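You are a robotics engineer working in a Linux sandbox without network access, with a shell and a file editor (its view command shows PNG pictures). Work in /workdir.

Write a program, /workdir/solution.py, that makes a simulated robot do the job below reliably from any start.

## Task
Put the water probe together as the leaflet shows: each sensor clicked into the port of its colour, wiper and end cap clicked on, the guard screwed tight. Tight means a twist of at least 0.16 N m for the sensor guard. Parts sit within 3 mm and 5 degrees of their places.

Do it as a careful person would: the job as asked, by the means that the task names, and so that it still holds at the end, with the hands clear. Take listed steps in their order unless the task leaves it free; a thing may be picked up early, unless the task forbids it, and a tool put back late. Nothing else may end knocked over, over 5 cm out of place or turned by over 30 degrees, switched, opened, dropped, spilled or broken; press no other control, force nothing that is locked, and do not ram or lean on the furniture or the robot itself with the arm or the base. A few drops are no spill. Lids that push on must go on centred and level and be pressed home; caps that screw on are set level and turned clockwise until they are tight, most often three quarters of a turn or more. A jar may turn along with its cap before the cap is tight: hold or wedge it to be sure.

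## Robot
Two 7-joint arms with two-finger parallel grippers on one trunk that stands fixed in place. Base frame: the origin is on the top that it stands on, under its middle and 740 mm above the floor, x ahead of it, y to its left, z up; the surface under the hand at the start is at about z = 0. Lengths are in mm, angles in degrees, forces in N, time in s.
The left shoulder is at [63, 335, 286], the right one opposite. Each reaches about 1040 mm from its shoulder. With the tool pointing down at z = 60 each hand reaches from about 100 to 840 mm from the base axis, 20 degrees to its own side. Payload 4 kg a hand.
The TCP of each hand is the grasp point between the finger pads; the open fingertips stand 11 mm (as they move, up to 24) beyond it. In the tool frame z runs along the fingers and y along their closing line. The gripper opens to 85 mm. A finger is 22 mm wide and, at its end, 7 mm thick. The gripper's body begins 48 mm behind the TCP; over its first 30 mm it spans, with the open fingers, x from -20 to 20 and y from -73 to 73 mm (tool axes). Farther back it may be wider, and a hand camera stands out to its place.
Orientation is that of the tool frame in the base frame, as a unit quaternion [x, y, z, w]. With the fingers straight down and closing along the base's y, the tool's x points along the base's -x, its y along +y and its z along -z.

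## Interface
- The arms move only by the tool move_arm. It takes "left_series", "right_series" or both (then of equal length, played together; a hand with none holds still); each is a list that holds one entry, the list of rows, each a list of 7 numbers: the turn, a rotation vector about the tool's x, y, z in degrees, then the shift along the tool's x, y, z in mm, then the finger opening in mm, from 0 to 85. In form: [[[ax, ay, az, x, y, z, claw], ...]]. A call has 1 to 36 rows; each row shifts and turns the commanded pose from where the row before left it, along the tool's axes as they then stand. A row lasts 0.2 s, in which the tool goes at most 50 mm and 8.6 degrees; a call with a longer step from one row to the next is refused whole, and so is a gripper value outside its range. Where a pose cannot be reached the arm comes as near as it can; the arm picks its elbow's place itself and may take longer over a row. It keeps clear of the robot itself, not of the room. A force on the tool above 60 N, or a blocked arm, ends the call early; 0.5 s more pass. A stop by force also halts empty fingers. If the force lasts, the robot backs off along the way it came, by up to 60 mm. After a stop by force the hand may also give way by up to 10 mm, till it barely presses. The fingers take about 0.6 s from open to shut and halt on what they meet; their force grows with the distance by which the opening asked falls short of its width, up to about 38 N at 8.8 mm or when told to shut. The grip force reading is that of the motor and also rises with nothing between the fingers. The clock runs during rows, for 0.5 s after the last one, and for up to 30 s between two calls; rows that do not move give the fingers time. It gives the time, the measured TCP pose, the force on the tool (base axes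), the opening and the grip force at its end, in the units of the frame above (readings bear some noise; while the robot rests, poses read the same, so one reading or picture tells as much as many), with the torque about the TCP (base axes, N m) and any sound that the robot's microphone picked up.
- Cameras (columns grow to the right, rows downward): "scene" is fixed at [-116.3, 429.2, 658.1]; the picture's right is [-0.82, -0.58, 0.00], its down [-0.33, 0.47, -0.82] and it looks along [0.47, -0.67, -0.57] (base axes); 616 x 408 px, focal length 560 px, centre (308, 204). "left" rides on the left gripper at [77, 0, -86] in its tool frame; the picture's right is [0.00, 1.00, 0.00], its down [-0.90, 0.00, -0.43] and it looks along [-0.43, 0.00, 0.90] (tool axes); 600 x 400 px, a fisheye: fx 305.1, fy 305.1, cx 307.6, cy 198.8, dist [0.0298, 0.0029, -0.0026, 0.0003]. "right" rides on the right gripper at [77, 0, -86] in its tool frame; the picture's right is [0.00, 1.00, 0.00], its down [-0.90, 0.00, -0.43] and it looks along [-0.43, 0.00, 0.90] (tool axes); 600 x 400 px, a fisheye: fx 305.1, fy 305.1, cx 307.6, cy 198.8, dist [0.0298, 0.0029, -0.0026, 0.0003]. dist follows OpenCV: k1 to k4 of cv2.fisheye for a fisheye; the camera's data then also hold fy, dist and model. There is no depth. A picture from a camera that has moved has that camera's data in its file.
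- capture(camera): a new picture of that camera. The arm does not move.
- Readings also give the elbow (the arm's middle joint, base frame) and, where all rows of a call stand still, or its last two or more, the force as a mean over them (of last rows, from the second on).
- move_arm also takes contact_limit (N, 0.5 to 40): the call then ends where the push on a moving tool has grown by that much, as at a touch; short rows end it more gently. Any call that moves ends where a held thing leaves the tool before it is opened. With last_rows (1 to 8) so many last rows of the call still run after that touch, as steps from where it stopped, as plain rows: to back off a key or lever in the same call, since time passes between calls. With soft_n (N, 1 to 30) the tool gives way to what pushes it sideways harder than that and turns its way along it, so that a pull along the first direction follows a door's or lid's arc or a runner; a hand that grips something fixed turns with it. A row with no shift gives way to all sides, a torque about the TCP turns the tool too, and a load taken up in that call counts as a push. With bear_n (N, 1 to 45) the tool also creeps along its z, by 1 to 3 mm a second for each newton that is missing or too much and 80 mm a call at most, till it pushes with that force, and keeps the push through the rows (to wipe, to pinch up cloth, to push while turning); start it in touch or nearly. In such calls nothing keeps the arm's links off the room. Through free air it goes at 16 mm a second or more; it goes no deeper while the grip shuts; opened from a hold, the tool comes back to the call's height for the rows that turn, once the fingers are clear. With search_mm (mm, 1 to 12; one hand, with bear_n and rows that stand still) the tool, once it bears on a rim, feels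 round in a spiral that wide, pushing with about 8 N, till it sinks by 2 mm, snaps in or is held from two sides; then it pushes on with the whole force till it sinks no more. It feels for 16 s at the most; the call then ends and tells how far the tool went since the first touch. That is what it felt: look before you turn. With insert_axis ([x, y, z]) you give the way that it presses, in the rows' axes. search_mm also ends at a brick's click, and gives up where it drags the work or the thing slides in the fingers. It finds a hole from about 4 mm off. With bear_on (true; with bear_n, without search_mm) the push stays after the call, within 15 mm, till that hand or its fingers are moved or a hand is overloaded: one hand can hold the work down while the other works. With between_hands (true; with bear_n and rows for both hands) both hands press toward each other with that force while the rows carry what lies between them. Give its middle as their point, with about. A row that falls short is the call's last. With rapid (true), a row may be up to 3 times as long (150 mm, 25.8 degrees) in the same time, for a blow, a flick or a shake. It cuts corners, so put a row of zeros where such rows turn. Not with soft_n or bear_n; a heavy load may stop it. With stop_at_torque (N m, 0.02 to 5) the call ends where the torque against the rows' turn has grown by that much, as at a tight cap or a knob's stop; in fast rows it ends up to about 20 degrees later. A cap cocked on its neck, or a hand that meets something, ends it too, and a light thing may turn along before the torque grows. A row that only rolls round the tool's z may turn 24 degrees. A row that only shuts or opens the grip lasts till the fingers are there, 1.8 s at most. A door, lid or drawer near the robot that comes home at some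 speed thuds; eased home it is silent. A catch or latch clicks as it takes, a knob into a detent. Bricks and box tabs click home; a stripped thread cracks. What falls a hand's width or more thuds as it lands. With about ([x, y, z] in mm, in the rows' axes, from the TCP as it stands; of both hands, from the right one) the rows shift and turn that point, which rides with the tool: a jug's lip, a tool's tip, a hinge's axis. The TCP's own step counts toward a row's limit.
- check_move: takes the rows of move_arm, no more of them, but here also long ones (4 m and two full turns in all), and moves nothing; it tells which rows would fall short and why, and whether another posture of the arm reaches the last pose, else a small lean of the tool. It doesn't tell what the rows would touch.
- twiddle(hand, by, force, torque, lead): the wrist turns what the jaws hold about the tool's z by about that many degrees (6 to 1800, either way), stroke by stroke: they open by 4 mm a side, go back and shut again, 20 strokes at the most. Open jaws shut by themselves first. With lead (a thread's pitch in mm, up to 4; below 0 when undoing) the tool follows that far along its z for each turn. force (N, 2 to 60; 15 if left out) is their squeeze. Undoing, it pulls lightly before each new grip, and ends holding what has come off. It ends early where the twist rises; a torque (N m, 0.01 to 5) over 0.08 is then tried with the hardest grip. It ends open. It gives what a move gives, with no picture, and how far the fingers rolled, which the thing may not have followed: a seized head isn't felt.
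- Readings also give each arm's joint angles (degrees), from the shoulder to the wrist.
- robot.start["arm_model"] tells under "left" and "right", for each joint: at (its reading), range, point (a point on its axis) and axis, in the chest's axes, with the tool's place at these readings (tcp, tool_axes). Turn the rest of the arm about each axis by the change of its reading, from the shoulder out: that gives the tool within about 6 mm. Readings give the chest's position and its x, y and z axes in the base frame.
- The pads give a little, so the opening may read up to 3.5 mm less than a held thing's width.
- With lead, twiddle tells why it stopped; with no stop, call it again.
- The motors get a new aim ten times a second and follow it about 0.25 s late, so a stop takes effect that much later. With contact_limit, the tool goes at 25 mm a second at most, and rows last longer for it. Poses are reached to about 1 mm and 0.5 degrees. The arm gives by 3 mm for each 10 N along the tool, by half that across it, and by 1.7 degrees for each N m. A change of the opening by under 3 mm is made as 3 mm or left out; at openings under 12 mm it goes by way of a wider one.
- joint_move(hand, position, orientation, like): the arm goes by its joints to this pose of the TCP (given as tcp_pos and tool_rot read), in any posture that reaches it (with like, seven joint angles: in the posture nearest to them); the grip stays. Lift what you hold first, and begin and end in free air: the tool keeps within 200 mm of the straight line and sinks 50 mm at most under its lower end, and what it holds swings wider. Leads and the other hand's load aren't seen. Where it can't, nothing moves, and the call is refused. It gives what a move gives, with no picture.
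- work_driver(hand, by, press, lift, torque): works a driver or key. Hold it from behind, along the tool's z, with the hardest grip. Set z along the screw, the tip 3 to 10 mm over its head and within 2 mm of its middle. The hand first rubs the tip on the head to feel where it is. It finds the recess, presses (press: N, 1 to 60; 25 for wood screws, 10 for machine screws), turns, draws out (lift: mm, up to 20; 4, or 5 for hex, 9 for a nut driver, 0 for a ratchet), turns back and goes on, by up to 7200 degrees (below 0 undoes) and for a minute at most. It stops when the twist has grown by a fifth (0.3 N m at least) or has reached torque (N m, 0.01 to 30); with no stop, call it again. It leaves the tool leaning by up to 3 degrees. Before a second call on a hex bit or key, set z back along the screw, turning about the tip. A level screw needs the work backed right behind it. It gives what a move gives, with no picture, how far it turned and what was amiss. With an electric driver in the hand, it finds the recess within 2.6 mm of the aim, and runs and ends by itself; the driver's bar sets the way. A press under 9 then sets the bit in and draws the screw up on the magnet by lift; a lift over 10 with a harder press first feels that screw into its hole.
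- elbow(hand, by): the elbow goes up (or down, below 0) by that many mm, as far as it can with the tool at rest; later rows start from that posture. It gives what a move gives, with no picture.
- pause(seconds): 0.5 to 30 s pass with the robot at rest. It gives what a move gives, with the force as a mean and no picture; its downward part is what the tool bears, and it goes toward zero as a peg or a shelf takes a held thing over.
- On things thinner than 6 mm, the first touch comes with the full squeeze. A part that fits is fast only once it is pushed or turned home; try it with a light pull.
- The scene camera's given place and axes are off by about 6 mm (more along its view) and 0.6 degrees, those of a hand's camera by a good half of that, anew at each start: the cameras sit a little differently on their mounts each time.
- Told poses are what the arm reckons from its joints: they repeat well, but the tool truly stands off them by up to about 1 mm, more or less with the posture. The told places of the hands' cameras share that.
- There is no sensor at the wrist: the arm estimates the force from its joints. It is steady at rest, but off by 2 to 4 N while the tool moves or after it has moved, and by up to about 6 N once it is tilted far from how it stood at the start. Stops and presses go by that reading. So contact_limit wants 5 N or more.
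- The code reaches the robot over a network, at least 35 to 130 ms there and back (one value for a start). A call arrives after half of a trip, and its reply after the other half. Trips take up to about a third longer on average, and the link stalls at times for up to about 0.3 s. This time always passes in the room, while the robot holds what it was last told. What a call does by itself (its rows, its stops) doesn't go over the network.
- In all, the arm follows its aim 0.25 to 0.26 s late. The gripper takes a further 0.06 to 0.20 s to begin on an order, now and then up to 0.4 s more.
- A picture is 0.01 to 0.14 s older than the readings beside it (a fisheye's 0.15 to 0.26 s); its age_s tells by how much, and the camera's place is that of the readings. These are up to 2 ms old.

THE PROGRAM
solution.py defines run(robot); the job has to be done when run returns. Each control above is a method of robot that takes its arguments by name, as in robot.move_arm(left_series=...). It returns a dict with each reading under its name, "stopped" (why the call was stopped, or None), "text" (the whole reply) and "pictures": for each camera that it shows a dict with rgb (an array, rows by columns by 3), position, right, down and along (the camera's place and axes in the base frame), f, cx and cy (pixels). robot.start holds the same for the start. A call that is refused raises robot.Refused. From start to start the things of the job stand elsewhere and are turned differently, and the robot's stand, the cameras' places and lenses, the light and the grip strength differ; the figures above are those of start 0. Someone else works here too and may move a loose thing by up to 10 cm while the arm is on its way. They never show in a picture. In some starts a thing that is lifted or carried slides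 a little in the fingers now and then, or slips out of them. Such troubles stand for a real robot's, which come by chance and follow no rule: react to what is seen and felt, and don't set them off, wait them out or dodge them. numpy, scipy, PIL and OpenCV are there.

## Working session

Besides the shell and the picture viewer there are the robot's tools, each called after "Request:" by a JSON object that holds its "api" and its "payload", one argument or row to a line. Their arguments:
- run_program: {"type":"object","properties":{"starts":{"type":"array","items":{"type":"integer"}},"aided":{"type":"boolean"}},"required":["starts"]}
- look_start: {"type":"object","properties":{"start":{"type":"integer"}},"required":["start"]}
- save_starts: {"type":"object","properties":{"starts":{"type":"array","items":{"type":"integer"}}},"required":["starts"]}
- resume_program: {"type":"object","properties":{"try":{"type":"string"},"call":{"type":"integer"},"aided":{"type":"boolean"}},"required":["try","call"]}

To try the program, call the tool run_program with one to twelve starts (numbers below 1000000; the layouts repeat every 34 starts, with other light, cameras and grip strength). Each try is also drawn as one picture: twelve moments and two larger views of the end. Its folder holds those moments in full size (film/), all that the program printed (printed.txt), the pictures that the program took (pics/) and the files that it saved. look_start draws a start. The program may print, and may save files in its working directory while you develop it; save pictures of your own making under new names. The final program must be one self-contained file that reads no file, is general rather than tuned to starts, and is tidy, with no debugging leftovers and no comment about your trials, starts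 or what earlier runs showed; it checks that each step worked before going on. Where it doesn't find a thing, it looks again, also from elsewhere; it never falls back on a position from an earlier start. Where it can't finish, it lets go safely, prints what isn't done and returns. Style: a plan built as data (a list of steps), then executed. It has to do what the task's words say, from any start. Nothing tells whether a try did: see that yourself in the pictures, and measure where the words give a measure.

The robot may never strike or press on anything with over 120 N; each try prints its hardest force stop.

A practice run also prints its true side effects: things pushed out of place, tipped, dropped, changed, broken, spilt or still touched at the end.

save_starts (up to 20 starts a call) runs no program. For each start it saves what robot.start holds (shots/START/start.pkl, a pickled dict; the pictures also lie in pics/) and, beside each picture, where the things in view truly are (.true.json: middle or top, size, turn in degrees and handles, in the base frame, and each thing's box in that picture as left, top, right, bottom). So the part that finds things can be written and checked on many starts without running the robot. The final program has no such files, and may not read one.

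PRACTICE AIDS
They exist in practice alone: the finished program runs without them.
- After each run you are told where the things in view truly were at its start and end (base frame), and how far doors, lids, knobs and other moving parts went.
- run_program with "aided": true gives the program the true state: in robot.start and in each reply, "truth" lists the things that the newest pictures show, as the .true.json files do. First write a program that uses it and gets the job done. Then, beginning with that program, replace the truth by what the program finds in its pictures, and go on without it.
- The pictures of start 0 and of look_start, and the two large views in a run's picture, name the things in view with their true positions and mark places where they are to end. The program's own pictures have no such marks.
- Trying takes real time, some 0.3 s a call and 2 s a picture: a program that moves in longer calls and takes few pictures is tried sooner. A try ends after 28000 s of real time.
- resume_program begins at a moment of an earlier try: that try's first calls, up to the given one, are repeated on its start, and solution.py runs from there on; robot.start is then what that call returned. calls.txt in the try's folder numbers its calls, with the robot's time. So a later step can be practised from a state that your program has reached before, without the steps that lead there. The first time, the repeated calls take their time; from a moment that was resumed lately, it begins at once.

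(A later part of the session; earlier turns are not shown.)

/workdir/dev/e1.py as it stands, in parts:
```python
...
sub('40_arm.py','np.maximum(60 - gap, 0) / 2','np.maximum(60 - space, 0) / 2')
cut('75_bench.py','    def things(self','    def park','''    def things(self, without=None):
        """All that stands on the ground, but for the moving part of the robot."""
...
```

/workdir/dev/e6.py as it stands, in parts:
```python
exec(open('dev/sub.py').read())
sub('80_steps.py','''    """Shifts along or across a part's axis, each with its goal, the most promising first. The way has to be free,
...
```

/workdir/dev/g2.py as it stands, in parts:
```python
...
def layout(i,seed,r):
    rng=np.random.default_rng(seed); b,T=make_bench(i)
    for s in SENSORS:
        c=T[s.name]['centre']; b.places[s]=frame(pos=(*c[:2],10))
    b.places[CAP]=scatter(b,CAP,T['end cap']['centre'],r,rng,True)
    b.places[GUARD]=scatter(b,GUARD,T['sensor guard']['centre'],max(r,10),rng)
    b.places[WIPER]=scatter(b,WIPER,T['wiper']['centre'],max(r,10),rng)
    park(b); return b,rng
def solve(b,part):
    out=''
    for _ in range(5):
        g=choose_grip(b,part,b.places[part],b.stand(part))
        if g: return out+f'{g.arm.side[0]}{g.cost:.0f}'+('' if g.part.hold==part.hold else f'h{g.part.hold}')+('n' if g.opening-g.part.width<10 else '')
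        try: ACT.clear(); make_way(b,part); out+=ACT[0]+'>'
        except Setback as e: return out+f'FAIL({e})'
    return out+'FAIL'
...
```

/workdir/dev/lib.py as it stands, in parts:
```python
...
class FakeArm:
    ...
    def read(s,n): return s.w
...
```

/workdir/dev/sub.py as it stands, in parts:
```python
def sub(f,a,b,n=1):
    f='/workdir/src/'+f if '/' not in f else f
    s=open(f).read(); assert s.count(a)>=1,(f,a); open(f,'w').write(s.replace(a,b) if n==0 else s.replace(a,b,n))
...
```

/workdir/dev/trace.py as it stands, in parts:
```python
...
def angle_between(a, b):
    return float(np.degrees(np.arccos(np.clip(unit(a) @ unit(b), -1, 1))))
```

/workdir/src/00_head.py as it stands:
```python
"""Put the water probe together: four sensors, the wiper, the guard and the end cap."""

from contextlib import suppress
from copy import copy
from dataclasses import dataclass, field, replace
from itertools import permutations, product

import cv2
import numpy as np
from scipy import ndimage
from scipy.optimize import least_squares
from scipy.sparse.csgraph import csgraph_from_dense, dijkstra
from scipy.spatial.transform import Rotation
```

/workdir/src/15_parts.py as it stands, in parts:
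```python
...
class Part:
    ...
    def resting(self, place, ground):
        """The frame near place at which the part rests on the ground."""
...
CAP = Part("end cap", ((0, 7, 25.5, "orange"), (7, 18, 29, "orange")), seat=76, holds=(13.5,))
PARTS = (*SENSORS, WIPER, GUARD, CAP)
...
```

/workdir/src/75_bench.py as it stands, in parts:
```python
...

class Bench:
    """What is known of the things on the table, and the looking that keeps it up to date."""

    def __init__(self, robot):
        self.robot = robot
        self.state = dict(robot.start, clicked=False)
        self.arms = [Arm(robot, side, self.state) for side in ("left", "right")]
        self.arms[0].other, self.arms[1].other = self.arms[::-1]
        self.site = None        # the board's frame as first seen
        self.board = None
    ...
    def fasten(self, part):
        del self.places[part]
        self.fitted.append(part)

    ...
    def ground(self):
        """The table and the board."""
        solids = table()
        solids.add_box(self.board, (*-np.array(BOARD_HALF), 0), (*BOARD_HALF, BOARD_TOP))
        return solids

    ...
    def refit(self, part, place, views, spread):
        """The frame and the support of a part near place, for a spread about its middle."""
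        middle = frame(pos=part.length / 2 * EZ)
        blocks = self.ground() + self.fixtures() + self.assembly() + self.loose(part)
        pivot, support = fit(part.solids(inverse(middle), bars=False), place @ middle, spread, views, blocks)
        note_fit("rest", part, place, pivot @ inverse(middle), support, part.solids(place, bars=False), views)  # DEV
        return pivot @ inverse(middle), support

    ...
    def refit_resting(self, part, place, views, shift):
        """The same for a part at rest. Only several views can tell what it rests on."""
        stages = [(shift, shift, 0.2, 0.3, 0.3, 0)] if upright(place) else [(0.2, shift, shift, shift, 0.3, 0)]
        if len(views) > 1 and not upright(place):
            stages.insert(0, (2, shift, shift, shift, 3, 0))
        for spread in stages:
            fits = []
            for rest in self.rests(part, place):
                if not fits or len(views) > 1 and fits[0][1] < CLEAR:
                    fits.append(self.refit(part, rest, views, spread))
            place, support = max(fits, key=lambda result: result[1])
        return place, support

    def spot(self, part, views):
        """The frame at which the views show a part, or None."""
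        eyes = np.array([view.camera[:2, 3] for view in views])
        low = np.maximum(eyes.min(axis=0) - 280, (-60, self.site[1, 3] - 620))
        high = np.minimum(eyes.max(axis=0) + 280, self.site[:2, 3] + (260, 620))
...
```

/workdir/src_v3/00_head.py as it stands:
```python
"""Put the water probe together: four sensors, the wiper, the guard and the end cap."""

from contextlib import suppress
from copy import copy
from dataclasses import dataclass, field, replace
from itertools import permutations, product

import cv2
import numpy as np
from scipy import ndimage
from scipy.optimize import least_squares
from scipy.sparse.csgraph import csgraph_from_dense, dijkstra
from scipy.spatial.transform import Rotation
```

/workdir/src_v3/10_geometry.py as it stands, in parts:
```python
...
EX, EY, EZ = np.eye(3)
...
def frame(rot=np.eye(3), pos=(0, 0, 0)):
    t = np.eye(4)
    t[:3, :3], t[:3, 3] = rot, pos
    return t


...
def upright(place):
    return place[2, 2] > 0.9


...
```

```bash
cd /workdir && cat src/70_grasp.py src/30_solids.py; cat dev/x_push.py; cat dev/z5.py; cat dev/g2.py
```

```text
# ---------------------------------------------------------------- choosing a grip

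STANDOFF = 55.0
AWKWARD = 110.0     # the cost above which a grip is a poor one


def grip_frame(part, lean, inset, offset):
    """The tool in the part's frame. It leans by lean from the part's axis, and the part's hold
    lies inset from the fingertips and offset from the middle of the pads."""
    rot = turn(EY, lean) @ DOWN
    return frame(rot, part.hold * EZ - rot @ (offset, 0, fingertip(part.width) - inset))


def grip_cost(part, grip):
    """How poor a grip is, by the length and depth of the line on which the pads meet the part."""
    heights = np.hstack([np.arange(low + 0.25, high, 0.5) for low, high, radius, _ in part.profile
                         if abs(radius - part.width / 2) < 0.5])
    x, _, z = carry(inverse(grip), heights[:, None] * EZ).T
    inside = np.minimum(PAD_WIDTH / 2 - np.abs(x), fingertip(part.width) - z)
    inside = inside[(inside > 0) & (z > fingertip(part.width) - 36)]
    if len(inside) < 12 or inside.max() < 3.4:
        return np.inf
    return max(18 - len(inside) / 2, 0) * 1.5 + max(7 - inside.max(), 0) * 3


def rolled(place, degrees):
    return place @ frame(turn(EZ, degrees))


def way_in(tool):
    """Tool frames from the standoff to the grip."""
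    return [shifted(tool, -distance * tool[:3, 2]) for distance in (STANDOFF, 30, 15, 6, 0)]


def hover_height(part):
    """How high over its place a part is clear of all that is on the probe."""
    return {GUARD: 95, CAP: 28}.get(part, 80)


def way_down(part, tool):
    """Tool frames from above a part's place to where the fingers let it go."""
    return [shifted(tool, share * hover_height(part) * EZ) for share in (1, 0.6, 0.3, 0.1, 0)]


def tightness(room, ways, balls, least):
    """For each way of the tool, a cost for passing things closely; infinite under the least gap of the fingertips."""
    ways, costs, tips = np.array(ways), np.zeros(len(ways)), balls[:, 3] < 6
    for group, frames, needed, wanted, weight in ((balls[tips], slice(-1, None), least, 0, 0),
                                                  (balls[~tips], slice(None), 5, 25, 1),
                                                  (balls[tips], slice(None), least, 5, 3)):
        live = np.isfinite(costs)
        if live.any():
            gaps = room.gap_at(ways[live, frames].reshape(-1, 4, 4), group).reshape(live.sum(), -1).min(axis=1)
            costs[live] += np.where(gaps >= needed, weight * np.maximum(wanted - gaps, 0), np.inf)
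    return costs


def cheapest(arm, room, ways, costs, near=None):
    """The cost, posture and index of the best of these ways for one arm."""
    best = (np.inf, None, None)
    for i in np.argsort(costs):
        if costs[i] >= best[0]:
            break
        cost, posture = arm.best_posture([ways[i][0], ways[i][-1]], room, near)
        if cost + costs[i] < best[0]:
            best = (cost + costs[i], posture, i)
    return best


def cheapest_arm(arms, room, ways, costs):
    """The arm, the posture and the index of the best of these ways."""
    offers = [(*cheapest(arm, room, ways, costs), arm) for arm in arms]
    cost, posture, index, arm = min(offers, key=lambda offer: offer[0])
    if cost == np.inf:
        raise Setback("no hand can get there")
    return arm, posture, index


def pick_ways(part, place, grip, opening, room):
    rolls = np.arange(0, 360, 10.0) if upright(place) else np.add.outer((0, 180), np.arange(-36, 37, 12)).ravel()
    ways = [way_in(rolled(place, roll) @ grip) for roll in rolls]
    costs = tightness(room, ways, hand_balls(opening), 0.8)
    if not upright(place):
        costs += np.abs((rolls + 90) % 180 - 90) / 2
    return ways, np.where([way[0][2, 2] < -0.2 for way in ways], costs, np.inf)


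def place_ways(part, goal, grip, room, gap):
    ways = [way_down(part, rolled(goal, roll) @ grip) for roll in np.arange(0, 360, 15.0)]
    return ways, tightness(room, ways, hand_balls(part.width + 5), gap)


def repeat_costs(ways, tried):
    """For each way, a cost if it ends in much the same grip as one that was tried before."""
    tools, costs = np.array(ways)[:, -1], np.zeros(len(ways))
    for tool in tried:
        alike = np.abs(tools[:, :3, 1] @ tool[:3, 1]) * (tools[:, :3, 2] @ tool[:3, 2]) > 0.96
        costs += 80 * (alike & (np.linalg.norm(tools[:, :3, 3] - tool[:3, 3], axis=1) < 16))
    return costs


def lean_cost(place, lean):
    """A grip is better the less it leans, and with the camera on the side of the part's foot."""
    if upright(place):
        return abs(lean) / 2 + (lean > 0) * lean / 2
    return abs(abs(lean) - 45) / 3 + (lean > 0) * 25


@dataclass
class Grip:
    cost: float = np.inf
    part: Part = None       # with the chosen hold as its first
    opening: float = None
    arm: Arm = None
    way: list = None


def choose_grip(bench, part, place, goal):
    """The best grip that also sets the part at goal, or None. Other holds and less open fingers are a second choice."""
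    best = Grip()
    for penalty, slack in ((0, 14 if part.width < 30 else 24), (25, 8)):
        for index, hold in enumerate(part.holds):
            taken = replace(part, holds=(hold,))
            if best.cost > AWKWARD:
                draft = Grip(penalty + 25 * bool(index), taken, taken.width + slack)
                best = better_grip(bench, best, draft, place, goal)
    note("grip cost", best.cost)  # DEV
    return best if best.arm else None


def better_grip(bench, best, draft, place, goal):
    """The best of all grips with the hold and the opening of a draft, if it is better than best."""
    part, room, gap = draft.part, bench.room(draft.part), 2.0 if upright(goal) else 0.5
    leans = (0, 12, 24, 36, 48) if upright(place) else (30, 40, 50, 60, 70, 80, 90, 100)
    for lean in sorted({side * lean for lean in leans for side in (1, -1)}, key=lambda lean: lean_cost(place, lean)):
        grips = [grip_frame(part, lean, inset, offset) for inset in (4, 6, 10, 15) for offset in (0, -4, 4, -7, 7)]
        options = []
        for grip in sorted(grips, key=lambda grip: grip_cost(part, grip)):
            cost = draft.cost + lean_cost(place, lean) + grip_cost(part, grip)
            if cost >= min([best.cost - 15] + [option[0] for option in options]):
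                break
            ways, costs = pick_ways(part, place, grip, draft.opening, room)
            picks = ways, costs + repeat_costs(ways, bench.tried)
            if np.isfinite(picks[1]).any():
                places = place_ways(part, goal, grip, room, gap)
                typical = sum(np.sort(costs)[len(costs) // 12] for costs in (picks[1], places[1]))
                options.append((cost + min(typical, picks[1].min() + places[1].min() + 20), cost, picks, places))
        for _, cost, picks, places in sorted(options, key=lambda option: option[0])[:2]:
            for arm in bench.arms:
                pick_cost, posture, index = cheapest(arm, room, *picks)
                if cost + pick_cost < best.cost:
                    total = cost + pick_cost + cheapest(arm, room, *places, near=posture)[0]
                    if total < best.cost:
                        best = replace(draft, cost=total, arm=arm, way=picks[0][index])
    return best


# ---------------------------------------------------------------- what the arms keep clear of


class Solids:
    """Boxes and cylinders, each given by the frame of its middle and its half sizes."""

    def __init__(self, boxes=(), cylinders=(), colours=()):
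        self.boxes, self.cylinders, self.colours = list(boxes), list(cylinders), list(colours)

    def __add__(self, other):
        return Solids(self.boxes + other.boxes, self.cylinders + other.cylinders, self.colours + other.colours)

    def moved(self, motion):
        boxes, cylinders = ([(motion @ t, half) for t, half in group] for group in (self.boxes, self.cylinders))
        return Solids(boxes, cylinders, self.colours)

    def add_box(self, base, low, high):
        low, high = np.array(low, float), np.array(high, float)
        self.boxes.append((base @ frame(pos=(low + high) / 2), (high - low) / 2))

    def add_rod(self, a, b, radius, colour=None):
        a, b = np.array(a, float), np.array(b, float)
        self.colours.append(colour)
        self.cylinders.append((axis_frame((a + b) / 2, b - a), (radius, np.linalg.norm(b - a) / 2)))

    def gap(self, centres, radii):
        """The least distance to any solid for each set of balls [sets, balls, 3]; below 0 inside."""
        flat = centres.reshape(-1, 3).T.astype(np.float32)
        least = np.full(flat.shape[1], 1e4, np.float32)
        for t, half in self.boxes + self.cylinders:
            rot = t[:3, :3].T.astype(np.float32)
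            local = np.abs(rot @ flat - (rot @ t[:3, 3].astype(np.float32))[:, None])
            if len(half) == 2:
                local = np.array([np.sqrt(local[0] ** 2 + local[1] ** 2), local[2]])
            local -= np.array(half, np.float32)[:, None]
            outside = np.sqrt((np.maximum(local, 0) ** 2).sum(axis=0))
            np.minimum(least, outside + np.minimum(local.max(axis=0), 0), out=least)
        return (least.reshape(centres.shape[:-1]) - radii).min(axis=-1)

    def gap_at(self, tools, balls):
        """The least distance of balls that ride with the tool, for each tool frame."""
        tools = np.asarray(tools)
        centres = balls[:, :3] @ tools[:, :3, :3].transpose(0, 2, 1) + tools[:, None, :3, 3]
        return self.gap(centres, balls[:, 3])

    def hit(self, origin, rays):
        """For each ray, the distance to the first solid and that solid's index (cylinders first; -1 for none)."""
        nearest, index = np.full(rays.shape[:-1], np.inf), np.full(rays.shape[:-1], -1)
        for i, (t, half) in enumerate(self.cylinders + self.boxes):
            start, along = (origin - t[:3, 3]) @ t[:3, :3], rays @ t[:3, :3] + 1e-9
            flat, size = (slice(2, 3), half[1]) if len(half) == 2 else (slice(0, 3), half)
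            middle, reach = -start[flat] / along[..., flat], np.abs(size / along[..., flat])
            enter, leave = (middle - reach).max(axis=-1), (middle + reach).min(axis=-1)
            if len(half) == 2:
                square = (along[..., :2] ** 2).sum(axis=-1)
                middle = -(along[..., :2] @ start[:2]) / square
                chord = middle ** 2 - (start[:2] @ start[:2] - half[0] ** 2) / square
                reach = np.sign(chord) * np.sqrt(np.abs(chord))
                enter, leave = np.maximum(enter, middle - reach), np.minimum(leave, middle + reach)
            first = (enter < leave) & (enter > 0) & (enter < nearest)
            nearest[first], index[first] = enter[first], i
        return nearest, index


def table():
    solids = Solids()
    solids.add_box(frame(), (-2000, -2000, -100), (2000, 2000, 0))
    return solids


def trunk():
    """The camera mast between the arms, with a wall behind it so that no arm wraps round it."""
    solids = Solids()
    solids.add_rod((0, 0, 0), (0, 0, 95), 55)
    solids.add_box(frame(), (-115, -35, 75), (90, 35, 110))
    solids.add_rod((0, 0, 90), (-215, 0, 900), 26)
    solids.add_box(frame(turn(EY, -15), (0, 0, 90)), (-700, -10, 0), (0, 10, 900))
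    solids.add_box(frame(), (-290, -110, 780), (-60, 110, 1050))
    return solids



def lay(bench, part, centre, head, shifts=(), stand=False):
    bench.locate(part)
    solid = bench.ground() + bench.fixtures()
    if stand: goal = part.resting(frame(pos=(*centre[:2], 30)), solid)
    else:
        a = turn(EZ, head) @ EX; goal = part.resting(axis_frame(np.array([*centre[:2], 30.]) - part.length / 2 * a, a), solid)
    for _ in range(3):
        goal = shifted(goal, 16 * EZ * (not stand))
        grip = choose_grip(bench, part, bench.places[part], goal)
        if grip: break
    if not grip: print("NO GRIP to lay", part.name); return
    pick_up(bench, grip); hover(bench, grip.arm, goal); grip.arm.feel(grip.arm.aligned(goal), 4); let_go(bench, grip.arm, goal)
    shove(bench, part, shifts)

def shove(bench, part, shifts):
    global push_options
    real = push_options
    for shift0 in shifts:
        bench.locate(part); pl = bench.places[part]; shift = shift0
        a = unit(pl[:3, 2] * (1, 1, 0)); dirs = np.array([a, -a, np.cross(EZ, a), -np.cross(EZ, a)])
        if callable(shift0): shift = shift0(carry(pl, part.length / 2 * EZ))
        shift = np.array([*shift[:2], 0.])
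        if not upright(pl): shift = dirs[np.argmax(dirs @ shift)] * np.linalg.norm(shift)
        push_options = lambda b, p: [(shift, p.resting(shifted(pl, shift), b.ground()))]
        try: push(bench, part)
        except Setback as e: note('SHOVE FAILED', e)
        finally: push_options = real
    bench.scene(); print("LAID", part.name, true_of(bench.arms[0], part)); note("LAID", part.name, true_of(bench.arms[0], part))
    bench.places.pop(part, None)

def setup(bench):
    y = round(bench.probe[1, 3] / 10) * 10; B = lambda x, dy: carry(bench.board, (x, dy, 0))
    rack = lambda c: (231.5 - c[0], 0); edge = lambda c: (180.5 - c[0], 0)
    jobs = {230: [(GREEN, B(0, 110), 270, [rack])],
            130: [(YELLOW, (140, 20), 270, [edge])],
            30: [(YELLOW, B(10, 130), 270, [(12, 0), rack])],
            -170: [(GREEN, B(-10, -110), 270, [lambda c: (380 - c[0], 0)])]}[y]
    for job in jobs:
        try: lay(bench, *job)
        except Setback as e: print("setup setback", e); back_off(bench)
    for part, shifts in ((WIPER, [(0, 25), (25, 0)]), (GUARD, [(0, -25), (-25, 0)]), (CAP, [(-18, -18)])):
        shove(bench, part, shifts)
    bench.look_over()
PLAN.insert(2, ("set up", setup, ()))
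PLAN[4:] = PLAN[-1:]
exec(open("dev/z3.py").read().split("\nif __name__")[0])
_mb=make_bench
def make_bench(i,parked=True):
    b,T=_mb(i); L=T.get('water probe leaflet') or dict(centre=(492,b.site[1,3],0),yaw=-90)
    r=turn(EZ,L['yaw']+90); b.leaflet=frame(r,np.array([*L['centre'][:2],0.])-72.5*r[:,0]),260
    return b,T
def travel_on(b,part,pl,d,n):
    for _ in range(int(n/2)):
        nx=part.resting(shifted(pl,2*d),b.ground()); mid=carry(nx,part.length/2*EZ); B=part.balls(nx)
        if not free(b,part,nx,-0.5) or mid[2]>carry(pl,part.length/2*EZ)[2]+1 or mid[0]<0: break
        if part!=CAP and b.ground().gap(B[None,:,:3],B[:,3])[0]<-1 and (B[:,2]-B[:,3]).max()<7: break
        pl=nx
    return pl
def land(b,part,rng,mode):
    if mode=='gap':
        while True:
            c=(rng.uniform(330,400),b.probe[1,3]+rng.uniform(-200,200)*rng.uniform(.3,1),0)
            pl=part.resting(frame(pos=c),b.ground()) if part==CAP else lying(b,part,c,rng.choice([90,270])+rng.normal(0,20))
            if free(b,part,pl): break
        d=EX if part==CAP else np.cross(EZ,unit(pl[:3,2]*(1,1,0))); d=d*np.sign(d[0])
        return travel_on(b,part,pl,d,rng.uniform(20,100))
    c=carry(b.board,(-75,127,0)) if part in SENSORS and rng.random()<.6 else b.probe[:3,3]
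    while True:
        pl=scatter(b,part,c,130,rng,part==CAP)
        if abs(pl[2,2])<0.2 or part==CAP: break
    if part in SENSORS or part==GUARD:
        d=np.cross(EZ,unit(pl[:3,2]*(1,1,0)))*rng.choice([-1,1])
        pl=travel_on(b,part,pl,d,rng.uniform(0,250))
    return pl
def setup(seed,mode):
    b,rng=layout(seed%34,seed,5)
    victim=[RED,CAP,GREEN,YELLOW,BLUE,CAP,WIPER,WIPER,GUARD,CAP][seed%10]
    for part in PARTS:
        if part in SENSORS: b.holes.append(b.places[part])
        if part==victim: break
        b.fasten(part)
    b.places[part]=land(b,part,rng,mode); return b,part
if __name__=='__main__':
  for seed in eval(sys.argv[2]):
    t0=time.process_time(); b,part=setup(seed,sys.argv[1]); pl=b.places[part]; B=part.balls(pl)
    d=f"c{np.round(carry(pl,part.length/2*EZ)-b.probe[:3,3]*(0,1,0))} h{np.degrees(np.arctan2(pl[1,2],pl[0,2])):.0f} wall{b.bounds().gap(B[None,:,:3],B[:,3])[0]:.0f}"
    r=solve(b,part)
    if r.endswith('>FAIL'): r+=solve(b,part)
    print(seed,b.probe[1,3],part.name[:3],d,r,f'{time.process_time()-t0:.0f}s',flush=True)
# choose_grip on displaced layouts
exec(open('dev/bench0.py').read())
def note(*a):
    global COST
    if a[0]=='grip cost': COST=a[1]
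def lying(b,part,c,head):
    a=turn(EZ,head)@EX; return part.resting(axis_frame(np.array([*c[:2],30.])-part.length/2*a,a),b.ground())
def free(b,part,pl,gap=0.5):
    B=part.balls(pl); S=b.things(part)
    return S.gap(B[None,:,:3],B[:,3])[0]>gap
def scatter(b,part,c,r,rng,stand=False):
    while True:
        d=rng.uniform(0,r)*(turn(EZ,rng.uniform(0,360))@EX)
        pl=part.resting(frame(pos=np.array(c)+d),b.ground()) if stand else lying(b,part,np.array(c)+d,rng.uniform(0,360))
        if free(b,part,pl): return pl
def park(b):
    for arm in b.arms:
        arm.travel=lambda q,room,arm=arm: set_posture(arm,q)
        b.park(arm)
def layout(i,seed,r):
    rng=np.random.default_rng(seed); b,T=make_bench(i)
    for s in SENSORS:
        c=T[s.name]['centre']; b.places[s]=frame(pos=(*c[:2],10))
    b.places[CAP]=scatter(b,CAP,T['end cap']['centre'],r,rng,True)
    b.places[GUARD]=scatter(b,GUARD,T['sensor guard']['centre'],max(r,10),rng)
    b.places[WIPER]=scatter(b,WIPER,T['wiper']['centre'],max(r,10),rng)
    park(b); return b,rng
def solve(b,part):
    out=''
    for _ in range(5):
        g=choose_grip(b,part,b.places[part],b.stand(part))
        if g: return out+f'{g.arm.side[0]}{g.cost:.0f}'+('' if g.part.hold==part.hold else f'h{g.part.hold}')+('n' if g.opening-g.part.width<10 else '')
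        try: ACT.clear(); make_way(b,part); out+=ACT[0]+'>'
        except Setback as e: return out+f'FAIL({e})'
    return out+'FAIL'
ACT=[]
def pick_up(b,g): ACT.append('mv'+g.part.name[:3])
def set_down(*a): pass
def let_go(*a): pass
def push(b,part):
    arm,q,way,goal=plan_push(b,part); d=(way[-1]-way[2])[:3,3]; pl=b.places[part]
    ACT.append(f"push{arm.side[0]}{'A' if abs(unit(d)@pl[:3,2])>.7 else 'X'}{np.linalg.norm((goal-pl)[:2,3]):.0f}z{way[2][2,3]+way[2][2,2]*23.7:.0f}L{angle_between(way[0][:3,2],-EZ):.0f}")
    b.pushed.append(carry(goal,part.length/2*EZ)); b.places[part]=goal
Bench.locate=lambda b,p:b.places[p]
if __name__=='__main__':
  mode=sys.argv[1]
  for seed in range(int(sys.argv[2]),int(sys.argv[3])):
    b,rng=layout(seed%34,seed,100 if mode=='far' else 5); out=[]; t0=time.process_time()
    for part in PARTS:
        if mode=='drop':
            if part not in SENSORS: break
            b.places[part]=scatter(b,part,b.probe[:3,3]+(0,60,0),130,rng)
        d=desc(part,b.places[part]); r=solve(b,part) if mode=='drop' or part not in SENSORS or seed%3==0 else ''
        out.append(part.name[:3]+' '+r+(f'[{d.split("foot")[0]}{d.split("head")[1]}]' if 'FAIL' in r else ''))
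        del b.places[part]; b.fitted.append(part)
    print(mode,seed,b.probe[:2,3],f'{time.process_time()-t0:.0f}s',*out,flush=True)
```

```bash
cd /workdir && cat dev/z3.py | head -40; cat dev/bench0.py; cat dev/tc.py; cat dev/build.sh; cat dev/x_drop.py
```

```text
exec(open("dev/z1.py").read().split("\nif __name__")[0])
def let_go(b,arm,goal):
    nm=ACT[-1][2:]; p=[p for p in PARTS if p.name[:3]==nm][0]; b.places[p]=goal; ACT[-1]+=('(hole)' if upright(goal) and p.plug else '')
if __name__=='__main__':
  for i,c,h in ((16,(151,220),217),(17,(160,336),73),(17,(122,336),90),(17,(180,336),90),(17,(180,200),270),(17,(150,336),0),(17,(150,336),180),(17,(231.5,360),90),(16,(144,282),100)):
    t0=time.process_time(); b=case(i,c,h); print(i,c,h,solve(b,YELLOW),f'{time.process_time()-t0:.0f}s',flush=True)
exec(open('/workdir/dev/lib.py').read())
import os,re,time
def log(*a): 
    if VERBOSE: print(*a)
VERBOSE=False
def note_fit(kind,part,before,after,support,shape,views):
    FITS.append((kind,part,after,support))
FITS=[]
class FR:
    class Refused(Exception): pass
    def __init__(s,i): s.start=start_of(i)
PORTS=dict(red=(1,-1),blue=(1,1),green=(-1,-1),yellow=(-1,1))
def make_bench(i,parked=True):
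    b=Bench(FR(i)); T=truth_start(i); p=np.array(T['probe body']['centre'])*(1,1,0)
    b.site=b.board=frame(pos=p+(15,0,0)); b.probe=frame(pos=p+PROBE_TOP*EZ)
    b.ports.update({c:np.array([*o,0])*PORT_RADIUS/2**.5 for c,o in PORTS.items()})
    return b,T
def set_posture(arm,q):
    t=arm.kin.forward(q[None])[1][0]
    arm.state[arm.side+'_joint angles']=q; arm.state[arm.side+'_tcp_pos']=t[:3,3]; arm.state[arm.side+'_tool_rot']=Rotation.from_matrix(t[:3,:3]).as_quat()
def tname(part): return 'sensor guard' if part is GUARD else part.name
exec(open('/workdir/dev/lf.py').read().split('def find_leaflet')[0])
def load(d,k):
    p,_,st,side,m=pickle.load(open(f'{d}/v{k:03d}.pkl','rb')); p=dict(p); p['rgb']=cv2.imdecode(p['rgb'],1); return View(p,FA(st,side,m))
def capfits(d):
    out=[]
    with open(d+'/fits.pkl','rb') as f:
        while True:
            try: r=pickle.load(f)
            except EOFError: break
            if r[1]=='rest' and r[2]=='end cap' and len(r[6])>1: out.append(r) if min(r[6])>16 else None
    return out
if __name__=='__main__':
  for s,lay in ((67,33),(74,6)):
    d=f'runs/048_start{s}'; b,T=make_bench(lay)
    for p in PARTS[:-1]: b.fitted.append(p)
    if s==74: b.board=frame(turn(EZ,-4),(305,39,0)); b.probe=frame(turn(EZ,-4),(290,39,83.2))
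    for r in capfits(d)[:14]:
        views=[load(d,k) for k in r[6]]; place,sup=r[4],r[5]
        p2,s2=b.refit(CAP,place,views,(2,2,3,6,6,0))
        print(s,r[0],len(views),carry(place,9*EZ),round(sup,2),'->',carry(p2,9*EZ),p2[:3,2].round(2).tolist(),round(s2,2),flush=True)
#!/bin/bash
cd /workdir; cat src/00_head.py dev/trace.py src/[1-9]*.py > solution.py; python -m pyflakes solution.py 2>/dev/null; python -c "import ast;ast.parse(open('solution.py').read())"

_run = run
def run(robot):
    rng = np.random.default_rng(int(np.abs(robot.start["pictures"]["scene"]["position"]).sum() * 100))
    victims = [[RED, BLUE, GREEN, GREEN, YELLOW, YELLOW][rng.integers(6)], [WIPER, GUARD, CAP, YELLOW][rng.integers(4)]]
    travel = Arm.travel
    def clumsy(self, goal, room):
        if self.part in victims and goal is not None:
            victims.remove(self.part)
            path = [self.posture] + self.plan_path(goal, room)
            u = min(rng.uniform(0.2, 1.15), 1) * (len(path) - 1)
            for i in range(len(path) - 1):
                if u > i:
                    a, b = path[i], path[i] + min(u - i, 1) * (path[i + 1] - path[i])
                    count = int(np.abs(b - a).max() / 60) + 1
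                    for k in range(1, count + 1):
                        self.step_to(a + (b - a) * k / count)
            name = self.part.name
            self.set_opening(self.part.width + 8); self.play(self.still(5)); self.set_opening(0)
            bench_scene = self.call("capture", camera="scene")
            note("FORCED DROP", name, self.tool[:3, 3], true_of(self, self.part))
            print("FORCED DROP", name, self.tool[:3, 3].round(), true_of(self, self.part))
            self.check_hold()
        travel(self, goal, room)
    Arm.travel = clumsy
    _run(robot)
```

```bash
cd /workdir && cat src/53_fit.py; grep -n "def upright" -A4 src/10_geometry.py; grep -n "def hand_balls" -B12 -A30 src/20_kinematics.py
```

```text
# ---------------------------------------------------------------- fitting outlines to pictures

BLUR = 0.7      # how far, in pixels, edges may seem to lie outside an outline
WORTH = 12      # as how many independent points the outline in one picture counts


def outline(view, shape, blocks):
    """Points on the outlines of a shape's cylinders that a view shows, with their
    pixels, the outward directions in the picture, and the colours inside."""
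    origin = view.camera[:3, 3]
    points, tangents, owners = [], [], []
    for i, (t, (radius, half)) in enumerate(shape.cylinders):
        eye = carry(inverse(t), origin)
        spacing = 3.5 * np.linalg.norm(eye) / view.focal[0]
        spokes = turn(EZ, np.linspace(0, 360, int(np.clip(6.3 * radius / spacing, 12, 90)), endpoint=False)) @ EX
        local = [(radius * spokes + end * EZ, np.cross(EZ, spokes)) for end in (-half, half)]
        if np.hypot(*eye[:2]) > radius and half > spacing / 2:
            heights = np.linspace(-half, half, int(2 * half / spacing) + 3)[1:-1, None] * EZ
            grazing = np.degrees(np.arccos(radius / np.hypot(*eye[:2])))
            for spoke in turn(EZ, np.array([grazing, -grazing])) @ unit(eye * (1, 1, 0)):
                local.append((radius * spoke + heights, np.tile(EZ, (len(heights), 1))))
        for where, along in local:
            points.append(carry(t, where))
            tangents.append(along @ t[:3, :3].T)
            owners += [i] * len(where)
    points, tangents, owners = np.vstack(points), np.vstack(tangents), np.array(owners)
    pixels = view.project(points)
    normals = unit(view.project(points + 0.1 * tangents) - pixels + 1e-9) @ np.array([[0, 1], [-1, 0]])
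    scene = shape + blocks
    distance, index = scene.hit(origin, view.rays(np.array([pixels + 1.2 * normals, pixels - 1.2 * normals])))
    flipped = index[0] == owners
    normals[flipped] *= -1
    distance, beyond = np.where(flipped, distance[1], distance[0]), np.where(flipped, index[1], index[0])
    names = np.array(scene.colours + [None] * (len(scene.boxes) + 1))
    colours = names[owners]
    keep = (flipped != (index[1] == owners)) & (distance > np.linalg.norm(points - origin, axis=1) - 3)
    keep &= (names[beyond] != colours) | (distance > np.linalg.norm(points - origin, axis=1) + 12)
    keep &= view.sample(view.open, (pixels + 1.5 * normals)[None])[0] > 0.9
    return points[keep], pixels[keep], normals[keep], colours[keep]


def edge_strengths(view, pixels, normals, colours, reach):
    """For each outline point, how well an edge of its colour shows at each half pixel along its normal."""
    steps = np.arange(-2 * reach - 5, 2 * reach + 6)[None, :, None] / 2
    line = pixels[:, None] + steps * normals[:, None]
    across = normals[:, None] @ np.array([[0, 1.2], [-1.2, 0]])
    rgb = sum(view.sample(view.rgb, line + k * across) for k in (-1, 0, 1)) / 3
    light = ndimage.uniform_filter1d(rgb.max(axis=2), 15, axis=1)[:, 5:-5]
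    change = np.linalg.norm(rgb[:, 7:-3] - rgb[:, 3:-7], axis=2) / (light + 0.25)
    strength = change / (change + 0.1) * (change / (ndimage.maximum_filter1d(change, 9, axis=1) + 1e-6)) ** 3
    inside, outside = rgb[:, :-10], rgb[:, 10:]
    for colour in set(colours):
        rows = colours == colour
        gate = likeness(inside[rows], "steel" if colour == "white" else colour)
        if colour in HUES:
            gate *= 1 - 0.8 * likeness(outside[rows], colour)
        elif colour == "black":
            gate *= outside[rows].sum(axis=2) > inside[rows].sum(axis=2)
        strength[rows] *= gate * (0.7 if colour in ("steel", "white") else 1.0)
    return strength * (view.sample(view.open, line[:, 5:-5]) > 0.9)


def fit(shape, pivot, spread, views, blocks):
    """Move a shape, given in its pivot frame, so that its outline suits the views. The spread is how far
    the pivot may be off along and about its axes (mm, degrees). Returns the new pivot and the support, 0 to 1.
    A seventh unknown widens the outline, as blur does, so that it is not taken for nearness."""
    spread, found = np.array(spread, float), np.zeros(7)
    random, support = np.random.default_rng(0), 0.0
    for reach, width in ((26, 1.0), (10, 0.35), (4, 0.0), (3, 0.0)):
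        place = pivot @ nudge(found[:6] * spread)
        motions = [pivot @ nudge((found[:6] + 0.01 * e) * spread) @ inverse(place) for e in np.eye(6)]
        slopes, tables = [], []
        for view in views:
            points, pixels, normals, colours = outline(view, shape.moved(place), blocks)
            if len(points):
                shifts = [((view.project(carry(motion, points)) - pixels) * normals).sum(axis=1) for motion in motions]
                slopes.append(np.stack([*np.multiply(shifts, 100), np.full(len(points), BLUR)], 1))
                tables.append(edge_strengths(view, pixels + BLUR * found[6] * normals, normals, colours, reach))
        if sum(map(len, tables)) < 12:
            return pivot, 0.0
        slopes, table = np.vstack(slopes), np.vstack(tables)
        step = rough_step(slopes, table, found, width, random) if width else np.zeros(7)
        step, support = fine_step(slopes, table, found, step, WORTH * len(tables))
        found += step
    return pivot @ nudge(found[:6] * spread), support


def rough_step(slopes, table, found, width, random):
    """The best of many random steps, drawn ever closer round the better ones."""
    mean, scatter, rows = np.zeros(7), np.eye(7) * width * 1.2, np.arange(len(table))
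    for _ in range(7):
        steps = mean + random.normal(size=(700, 7)) @ scatter
        steps[0] = mean
        offsets = 2 * steps @ slopes.T
        blur = np.clip(np.median(offsets.std(axis=0)) / 4, 1.5, 6)
        soft = ndimage.gaussian_filter1d(ndimage.maximum_filter1d(table, 2 * int(blur) + 1), blur)
        soft = np.pad(soft, ((0, 0), (1, 1)))
        columns = np.clip(np.rint(offsets + soft.shape[1] // 2), 0, soft.shape[1] - 1).astype(int)
        score = soft[rows, columns].mean(axis=1) - 0.004 * ((found + steps) ** 2).sum(axis=1)
        best = steps[np.argsort(-score)[:40]]
        mean, scatter = best[:10].mean(axis=0), np.linalg.cholesky(np.cov(best.T) * 1.3 + 1e-8 * np.eye(7)).T
    return mean


def fine_step(slopes, table, found, step, worth):
    """Least squares to the nearest edges, and the mean strength of the edges that are met."""
    offsets = (np.arange(table.shape[1]) - table.shape[1] // 2) / 2
    for sigma in (2.0, 1.5, 1.2, 1.0, 1.0, 1.0):
        near = table * np.exp(-0.5 * ((offsets - (slopes @ step)[:, None]) / sigma) ** 2)
        weights, targets = near.max(axis=1), near @ offsets / (near.sum(axis=1) + 1e-9)
        targets += 0.5 * (targets - slopes @ step)
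        pulls = slopes.T * weights * worth / max(weights.sum(), worth)
        step = np.linalg.solve(pulls @ slopes + np.eye(7), pulls @ targets - found)
    return step, float(weights.mean())
61:def upright(place):
62-    return place[2, 2] > 0.9
63-
64-
65-def swing(a, b):
2-
3-CAMERA = frame(np.array([[0, 1, 0], [-0.9026, 0, -0.4305], [-0.4305, 0, 0.9026]]).T, (77, 0, -86))
4-PAD_WIDTH = 22.0
5-ROUGH_HAND = np.array([(0, -35, -40, 55), (0, 35, -40, 55), (0, 0, -100, 60), (70, 0, -100, 35),
6-                       (55, 0, -150, 50), (0, 0, -170, 45), (0, 0, -240, 45)], float)      # balls round the hand
7-
8-
9-def fingertip(opening):
10-    """How far the fingertips stand beyond the TCP."""
11-    return 24.0 - 57.0 + np.sqrt(57.0 ** 2 - ((opening - 12.0) / 2) ** 2)
12-
13-
14:def hand_balls(opening):
15-    """Balls (x, y, z, radius in the tool frame) that fill the hand, the fingers first."""
16-    h, t = opening / 2, fingertip(opening)
17-    finger = [(x, h + 3.5, t - z, 3.5) for x in (-7.5, 0, 7.5) for z in (3.5, 10, 17, 24, 31)]
18-    finger += [(x, h + y, t - 0.5, 0.5) for x in (-10.5, 10.5) for y in (0.5, 6.5)]
19-    finger += [(x, h + 8, t - z, 5) for x in (-4, 4) for z in (12, 20, 28)]
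20-    outer = np.array([56 + opening / 8, -62 - opening / 4.5])
21-    for x in (-6, 6):
22-        finger += [(x, h + 9, t - 40, 9), (x, h + 23, t - 47, 11), (x, *outer, 13),
23-                   (x, *(outer + (h + 23, t - 47)) / 2, 13), (x, h / 2 + 11, t / 2 - 52, 13)]
24-    finger = np.array(finger)
25-    body = [(0, y, -67, 21) for y in (-24, -8, 8, 24)] + [(0, y, -90, 26) for y in (-20, 20)]
26-    body += [(0, 0, z, 43) for z in (-120, -150, -185, -220, -255)]
27-    body += [(-42, y, z, 19) for y in (-8, 8) for z in (-90, -108)]
28-    body += [(84, 0, -95, 22), (55, 0, -112, 12)] + [(63, y, -151, 23) for y in (-27, 0, 27)]
29-    return np.vstack([finger, finger * (1, -1, 1, 1), body])
30-
31-
32-class Kinematics:
33-    """Forward and inverse kinematics of one arm, whose axes at zero are upright and level in turn."""
34-
35-    def __init__(self, model, chest):
36-        self.limits = np.array(model["range"], float)
37-        self.points = np.array(model["point"], float) + chest
38-        self.axes = unit(model["axis"])
39-        self.tcp = np.array(model["tcp"], float) + chest
40-        self.tool = np.array(model["tool_axes"], float).T
41-        points, tools, axes = self.forward(-np.array([model["at"]], float))
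42-        self.points, self.axes = points[0], np.round(axes[0])
43-        self.tcp, self.tool = tools[0, :3, 3], np.round(tools[0, :3, :3])
44-        self.signs = self.axes.sum(axis=1)
```

```bash
cd /workdir && cat dev/lib.py | head -30; cat > dev/z6.py <<'E'
exec(open("dev/z5.py").read().split("\nif __name__")[0])
if __name__=='__main__':
  for lay in eval(sys.argv[1]):
   for x,dy in ((345,0),(365,0),(385,0),(365,30),(385,-30),(385,60),(345,-45)):
    b,rng=layout(lay,lay,5)
    for p in PARTS[:-1]: b.fasten(p)
    b.places[CAP]=CAP.resting(frame(pos=(min(x,b.leaflet[0][0,3]-31),b.probe[1,3]+dy,0)),b.ground())
    t0=time.process_time(); r=solve(b,CAP)
    print(lay,b.probe[1,3],'foot',b.leaflet[0][0,3].round(),x,dy,r,f'{time.process_time()-t0:.0f}s',flush=True)
E
export OMP_NUM_THREADS=1; (timeout 550 python dev/z6.py "(0,6,2)" > /tmp/a.txt 2>&1 &) ; timeout 550 python dev/z6.py "(33,1,3)" > /tmp/b.txt 2>&1; sleep 5; cat /tmp/a.txt /tmp/b.txt
```

```text
import sys,pickle,json,glob
for f in ['src/00_head.py','dev/trace.py']+sorted(glob.glob('/workdir/src/[1-9]*.py')):
    f=f if f.startswith('/') else '/workdir/'+f
    exec(compile(open(f).read(),f,'exec'))
class FakeArm:
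    def __init__(s): s.mount=np.eye(4); s.calibrated=False
def grid_img(view,o,ex,ey,xr,yr,res,grid=10,gamma=1):
    xs=np.arange(xr[0],xr[1],res);ys=np.arange(yr[0],yr[1],res)
    X=np.array(o)+xs[None,:,None]*np.array(ex)+ys[:,None,None]*np.array(ey)
    uv=view.project(X).astype(np.float32)
    im=cv2.remap(view.picture['rgb'],uv[...,0],uv[...,1],cv2.INTER_CUBIC)
    im=(255*(im/255.)**gamma).astype(np.uint8)
    if grid:
        for g in range(int(np.ceil(xr[0]/grid))*grid,int(xr[1]),grid):
            c=int(round((g-xr[0])/res)); im[::4,c]=(0,255,255) if g else (255,0,0); cv2.putText(im,str(g),(c+1,10),0,.33,(255,0,255))
        for g in range(int(np.ceil(yr[0]/grid))*grid,int(yr[1]),grid):
            c=int(round((g-yr[0])/res)); im[c,::4]=(0,255,255) if g else (255,0,0); cv2.putText(im,str(g),(1,c-1),0,.33,(255,0,255))
    return im
def save(f,ims,cols=None):
    cols=cols or len(ims); h=max(i.shape[0] for i in ims)
    rows=[np.hstack([np.pad(i,((0,max(j.shape[0] for j in ims[k:k+cols])-i.shape[0]),(0,3),(0,0))) for i in ims[k:k+cols]]) for k in range(0,len(ims),cols)]
    w=max(r.shape[1] for r in rows)
    cv2.imwrite(f,np.vstack([np.pad(r,((0,3),(0,w-r.shape[1]),(0,0))) for r in rows])[...,::-1].astype(np.uint8))
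class FakeArm:
    def __init__(s,w=85,mount=None): s.mount=np.eye(4) if mount is None else mount; s.calibrated=mount is not None; s.w=w
    def read(s,n): return s.w
def start_of(i): return pickle.load(open(f'/workdir/shots/{i}/start.pkl','rb'))
def truth_start(i):
    T={}
    for c in ('left','right','scene'):
0 -170.0 foot 426.0 345 0 r51 1s
0 -170.0 foot 426.0 365 0 r40 1s
0 -170.0 foot 426.0 385 0 l55 1s
0 -170.0 foot 426.0 365 30 r39 1s
0 -170.0 foot 426.0 385 -30 r66 2s
0 -170.0 foot 426.0 385 60 l52 3s
0 -170.0 foot 426.0 345 -45 r45 2s
6 30.0 foot 426.0 345 0 l52 1s
6 30.0 foot 426.0 365 0 l39 1s
6 30.0 foot 426.0 385 0 r54 1s
6 30.0 foot 426.0 365 30 r44 2s
6 30.0 foot 426.0 385 -30 r53 1s
6 30.0 foot 426.0 385 60 r51 2s
6 30.0 foot 426.0 345 -45 l42 2s
2 180.0 foot 368.0 345 0 pushrX125z27L18>r62 10s
33 130.0 foot 419.0 345 0 l59 1s
33 130.0 foot 419.0 365 0 l57 1s
33 130.0 foot 419.0 385 0 r90n 2s
33 130.0 foot 419.0 365 30 l49 1s
33 130.0 foot 419.0 385 -30 r64 2s
33 130.0 foot 419.0 385 60 r58 2s
33 130.0 foot 419.0 345 -45 l46 2s
1 230.0 foot 421.0 345 0 l54 1s
1 230.0 foot 421.0 365 0 l56 1s
1 230.0 foot 421.0 385 0 r66 1s
1 230.0 foot 421.0 365 30 l44 1s
1 230.0 foot 421.0 385 -30 l68 2s
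1 230.0 foot 421.0 385 60 l55 2s
1 230.0 foot 421.0 345 -45 l48 2s
3 -170.0 foot 427.0 345 0 r51 1s
3 -170.0 foot 427.0 365 0 r40 1s
3 -170.0 foot 427.0 385 0 l55 1s
3 -170.0 foot 427.0 365 30 r39 1s
3 -170.0 foot 427.0 385 -30 r67 2s
3 -170.0 foot 427.0 385 60 l52 3s
3 -170.0 foot 427.0 345 -45 r46 2s
```

```bash
cd /workdir && cat > /tmp/e.py <<'E'
exec(open('dev/sub.py').read())
sub('75_bench.py','''        """The same for a part at rest. Only several views can tell what it rests on."""
        stages''','''        """The same for a part at rest. Only several views can tell what it rests on, or that it is propped up."""
        if len(views) == 1 and propped(place):
            return self.refit(part, place, views, (shift, shift, 0.5, 1, 1, 0))
        stages''')
sub('75_bench.py','''            place, support = max(fits, key=lambda result: result[1])
        return place, support
''','''            place, support = max(fits, key=lambda result: result[1])
        if part == CAP and len(views) > 1:
            tilted, more = self.refit(part, place, views, (2, 2, 3, 6, 6, 0))
            if propped(tilted) and more > support + 0.09:
                return tilted, more
        return place, support
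''')
sub('75_bench.py','''class Bench:
''','''def propped(place):
    """Whether a part stands, but with one side raised."""
    return upright(place) and angle_between(place[:3, 2], EZ) > 6


class Bench:
''')
E
python /tmp/e.py; grep -n "def angle_between" -A3 src/10_geometry.py; ls runs | grep -E "^04[0-9]" | tr '\n' ' '; ls runs/048_start67 | head -5; cat dev/lf.py | head -20; cat dev/trace.py
```

```text
040_start31 041_start47 041_start48 041_start49 041_start50 041_start51 041_start53 041_start54 041_start55 042_start45 043_start16 043_start17 043_start3 043_start4 044_start16 044_start17 044_start3 044_start4 045_start16 045_start17 045_start3 045_start4 046_start1 046_start10 046_start14 046_start47 046_start48 046_start5 046_start50 046_start51 046_start7 046_start8 047_start34 047_start56 047_start57 047_start58 047_start59 047_start60 047_start61 047_start62 047_start63 047_start64 047_start65 047_start66 048_start56 048_start67 048_start68 048_start69 048_start71 048_start72 048_start73 048_start74 048_start75 048_start76 048_start77 048_start78 calls.txt
film
film.png
fits.pkl
log.txt
exec(open('/workdir/dev/bench0.py').read())
TRUE={56:(483,261,-88),67:(491,106,-91),68:(498,-81,-89),69:(493,222,-93),71:(499,-164,-91),72:(502,-74,-91),73:(500,180,-92),74:(498,54,-90),75:(493,170,-89),76:(494,218,-90),77:(488,114,-91),78:(498,-165,-92)}
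class FA:
    calibrated=True
    def __init__(s,state,side,mount): s.state,s.side,s.mount=state,side,mount
    def read(s,n): return np.array(s.state[f'{s.side}_{n}'],float)
def survey_views(d):
    L=open(d+'/log.txt').read().split('>> STEP click')[0]
    n=int(re.findall(r'view (\d+)',L)[-1]); bd=[float(v) for v in re.findall(r'>> board \[([^\]]*)\]',L)[-1].split()]
    raw=[pickle.load(open(f'{d}/v{k:03d}.pkl','rb')) for k in range(3,n+1)]
    mounts={r[3]:r[4] for r in raw if r[4] is not None}
    views=[]
    for p,_,st,side,_ in raw:
        p=dict(p); p['rgb']=cv2.imdecode(p['rgb'],1); views.append(View(p,FA(st,side,mounts[side])))
    return views,frame(pos=bd)
def find_leaflet(views, blocks, site):
    """The frame of the leaflet's foot: that at which the views agree best on the print of its leaning face."""
    sheet = Patch((-200, -150), (-20, 150), 0, 3.0)
    face = sheet.points @ turn(EY, 90 + LEAN).T
    lights = [cv2.GaussianBlur(np.log(view.rgb[..., 1] + 0.1), (0, 0), 1.5) for view in views]
import time, pickle, os
from PIL import Image
np.set_printoptions(precision=1, suppress=True, linewidth=200)
KNOWN = ('taken','mean','time_s','chest','stopped','text','pictures','truth','tcp_pos','tool_rot','_force','wrist_torque','gripper_width','joint angles','elbow','joints allow','arm_model')
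NCALL = [0]
def trace(arm, control, arguments, reply):
    NCALL[0] += 1
    if control in ('capture','check_move'): return
    extra = {k: v for k, v in reply.items() if not any(n in k for n in KNOWN)}
    opts = {k: v for k, v in arguments.items() if k not in ('hand','position','orientation','like','left_series','right_series')}
    dq = '' if 'like' not in arguments else 'dq %.0f' % np.abs(arm.posture - arguments['like']).max()
    log(f"  #{NCALL[0]} {reply['time_s']:.0f}s {arm.side[0]} {control[:5]} {opts or ''} p{arm.read('tcp_pos')} z{np.round(arm.tool[:3,2],2).tolist()} F{arm.read('force')} w{arm.read('gripper_width')} g{arm.read('grip_force')} q{arm.posture.round().astype(int)} {dq} {reply['stopped'] or ''} {extra or ''}")
def tr(r, *names):
    return [(t['name'][:8], t['centre'], t['yaw'], t['tilt']) for t in r.get('truth', []) if any(n in t['name'] for n in names)]

def log(*a):
    with open('log.txt', 'a') as f: print(*a, file=f)

NVIEW=[0]; LAST={'truth':{}}
def note(*a):
    log('>>',*[round(float(x),2) if isinstance(x,(float,np.floating)) else x for x in a],f'[cpu {time.process_time():.0f}]')
def trace_view(view):
    NVIEW[0]+=1; view.number=NVIEW[0]; arm=view.arm
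    p=dict(view.picture); p['rgb']=cv2.imencode('.png',p['rgb'])[1]
    pickle.dump((p,arm.state.get('truth'),{k:v for k,v in arm.state.items() if k not in ('pictures','truth','arm_model','text')},arm.side,arm.mount if arm.calibrated else None),open(f'v{NVIEW[0]:03d}.pkl','wb'))
    for t in arm.state.get('truth') or []: LAST['truth'][t['name']]=t
    log(f'  view {NVIEW[0]} (call {NCALL[0]})')
def true_of(arm,part):
    T=[t for t in arm.state.get('truth') or [] if (part.name if part else 'probe body') in t['name']]
    return f"TRUE {T[0]['centre']} tilt {T[0]['tilt']} yaw {T[0]['yaw']}" if T else ''
NFIT=[0]
def note_fit(kind,part,before,after,support,shape,views):
    c=carry(after,part.length/2*EZ) if part else after[:3,3]; a=after[:3,2]
    T=LAST['truth'].get([n for n in LAST['truth'] if (part.name if part else 'probe body') in n][0]) if any((part.name if part else 'probe body') in n for n in LAST['truth']) else None
    err=f"err {c-T['centre']-(0,0,0 if part else 37.5)} T{T['tilt']}/{T['yaw']:.0f}" if T else ''
    NFIT[0]+=1
    with open('fits.pkl','ab') as f: pickle.dump((NFIT[0],kind,part.name if part else None,before,after,support,[getattr(v,'number',0) for v in views],(shape.cylinders,shape.colours)),f)
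    log(f">> fit{NFIT[0]} {kind} {part.name if part else ''} s={support:.2f} c{c} tilt {np.degrees(np.arccos(np.clip(a[2],-1,1))):.1f} head {np.degrees(np.arctan2(*((a[1],a[0]) if part else (after[1,0],after[0,0])))):.1f} foot moved {after[:3,3]-before[:3,3]} {err} v{[getattr(v,'number',0) for v in views]}")
def angle_between(a, b):
    return float(np.degrees(np.arccos(np.clip(unit(a) @ unit(b), -1, 1))))
```

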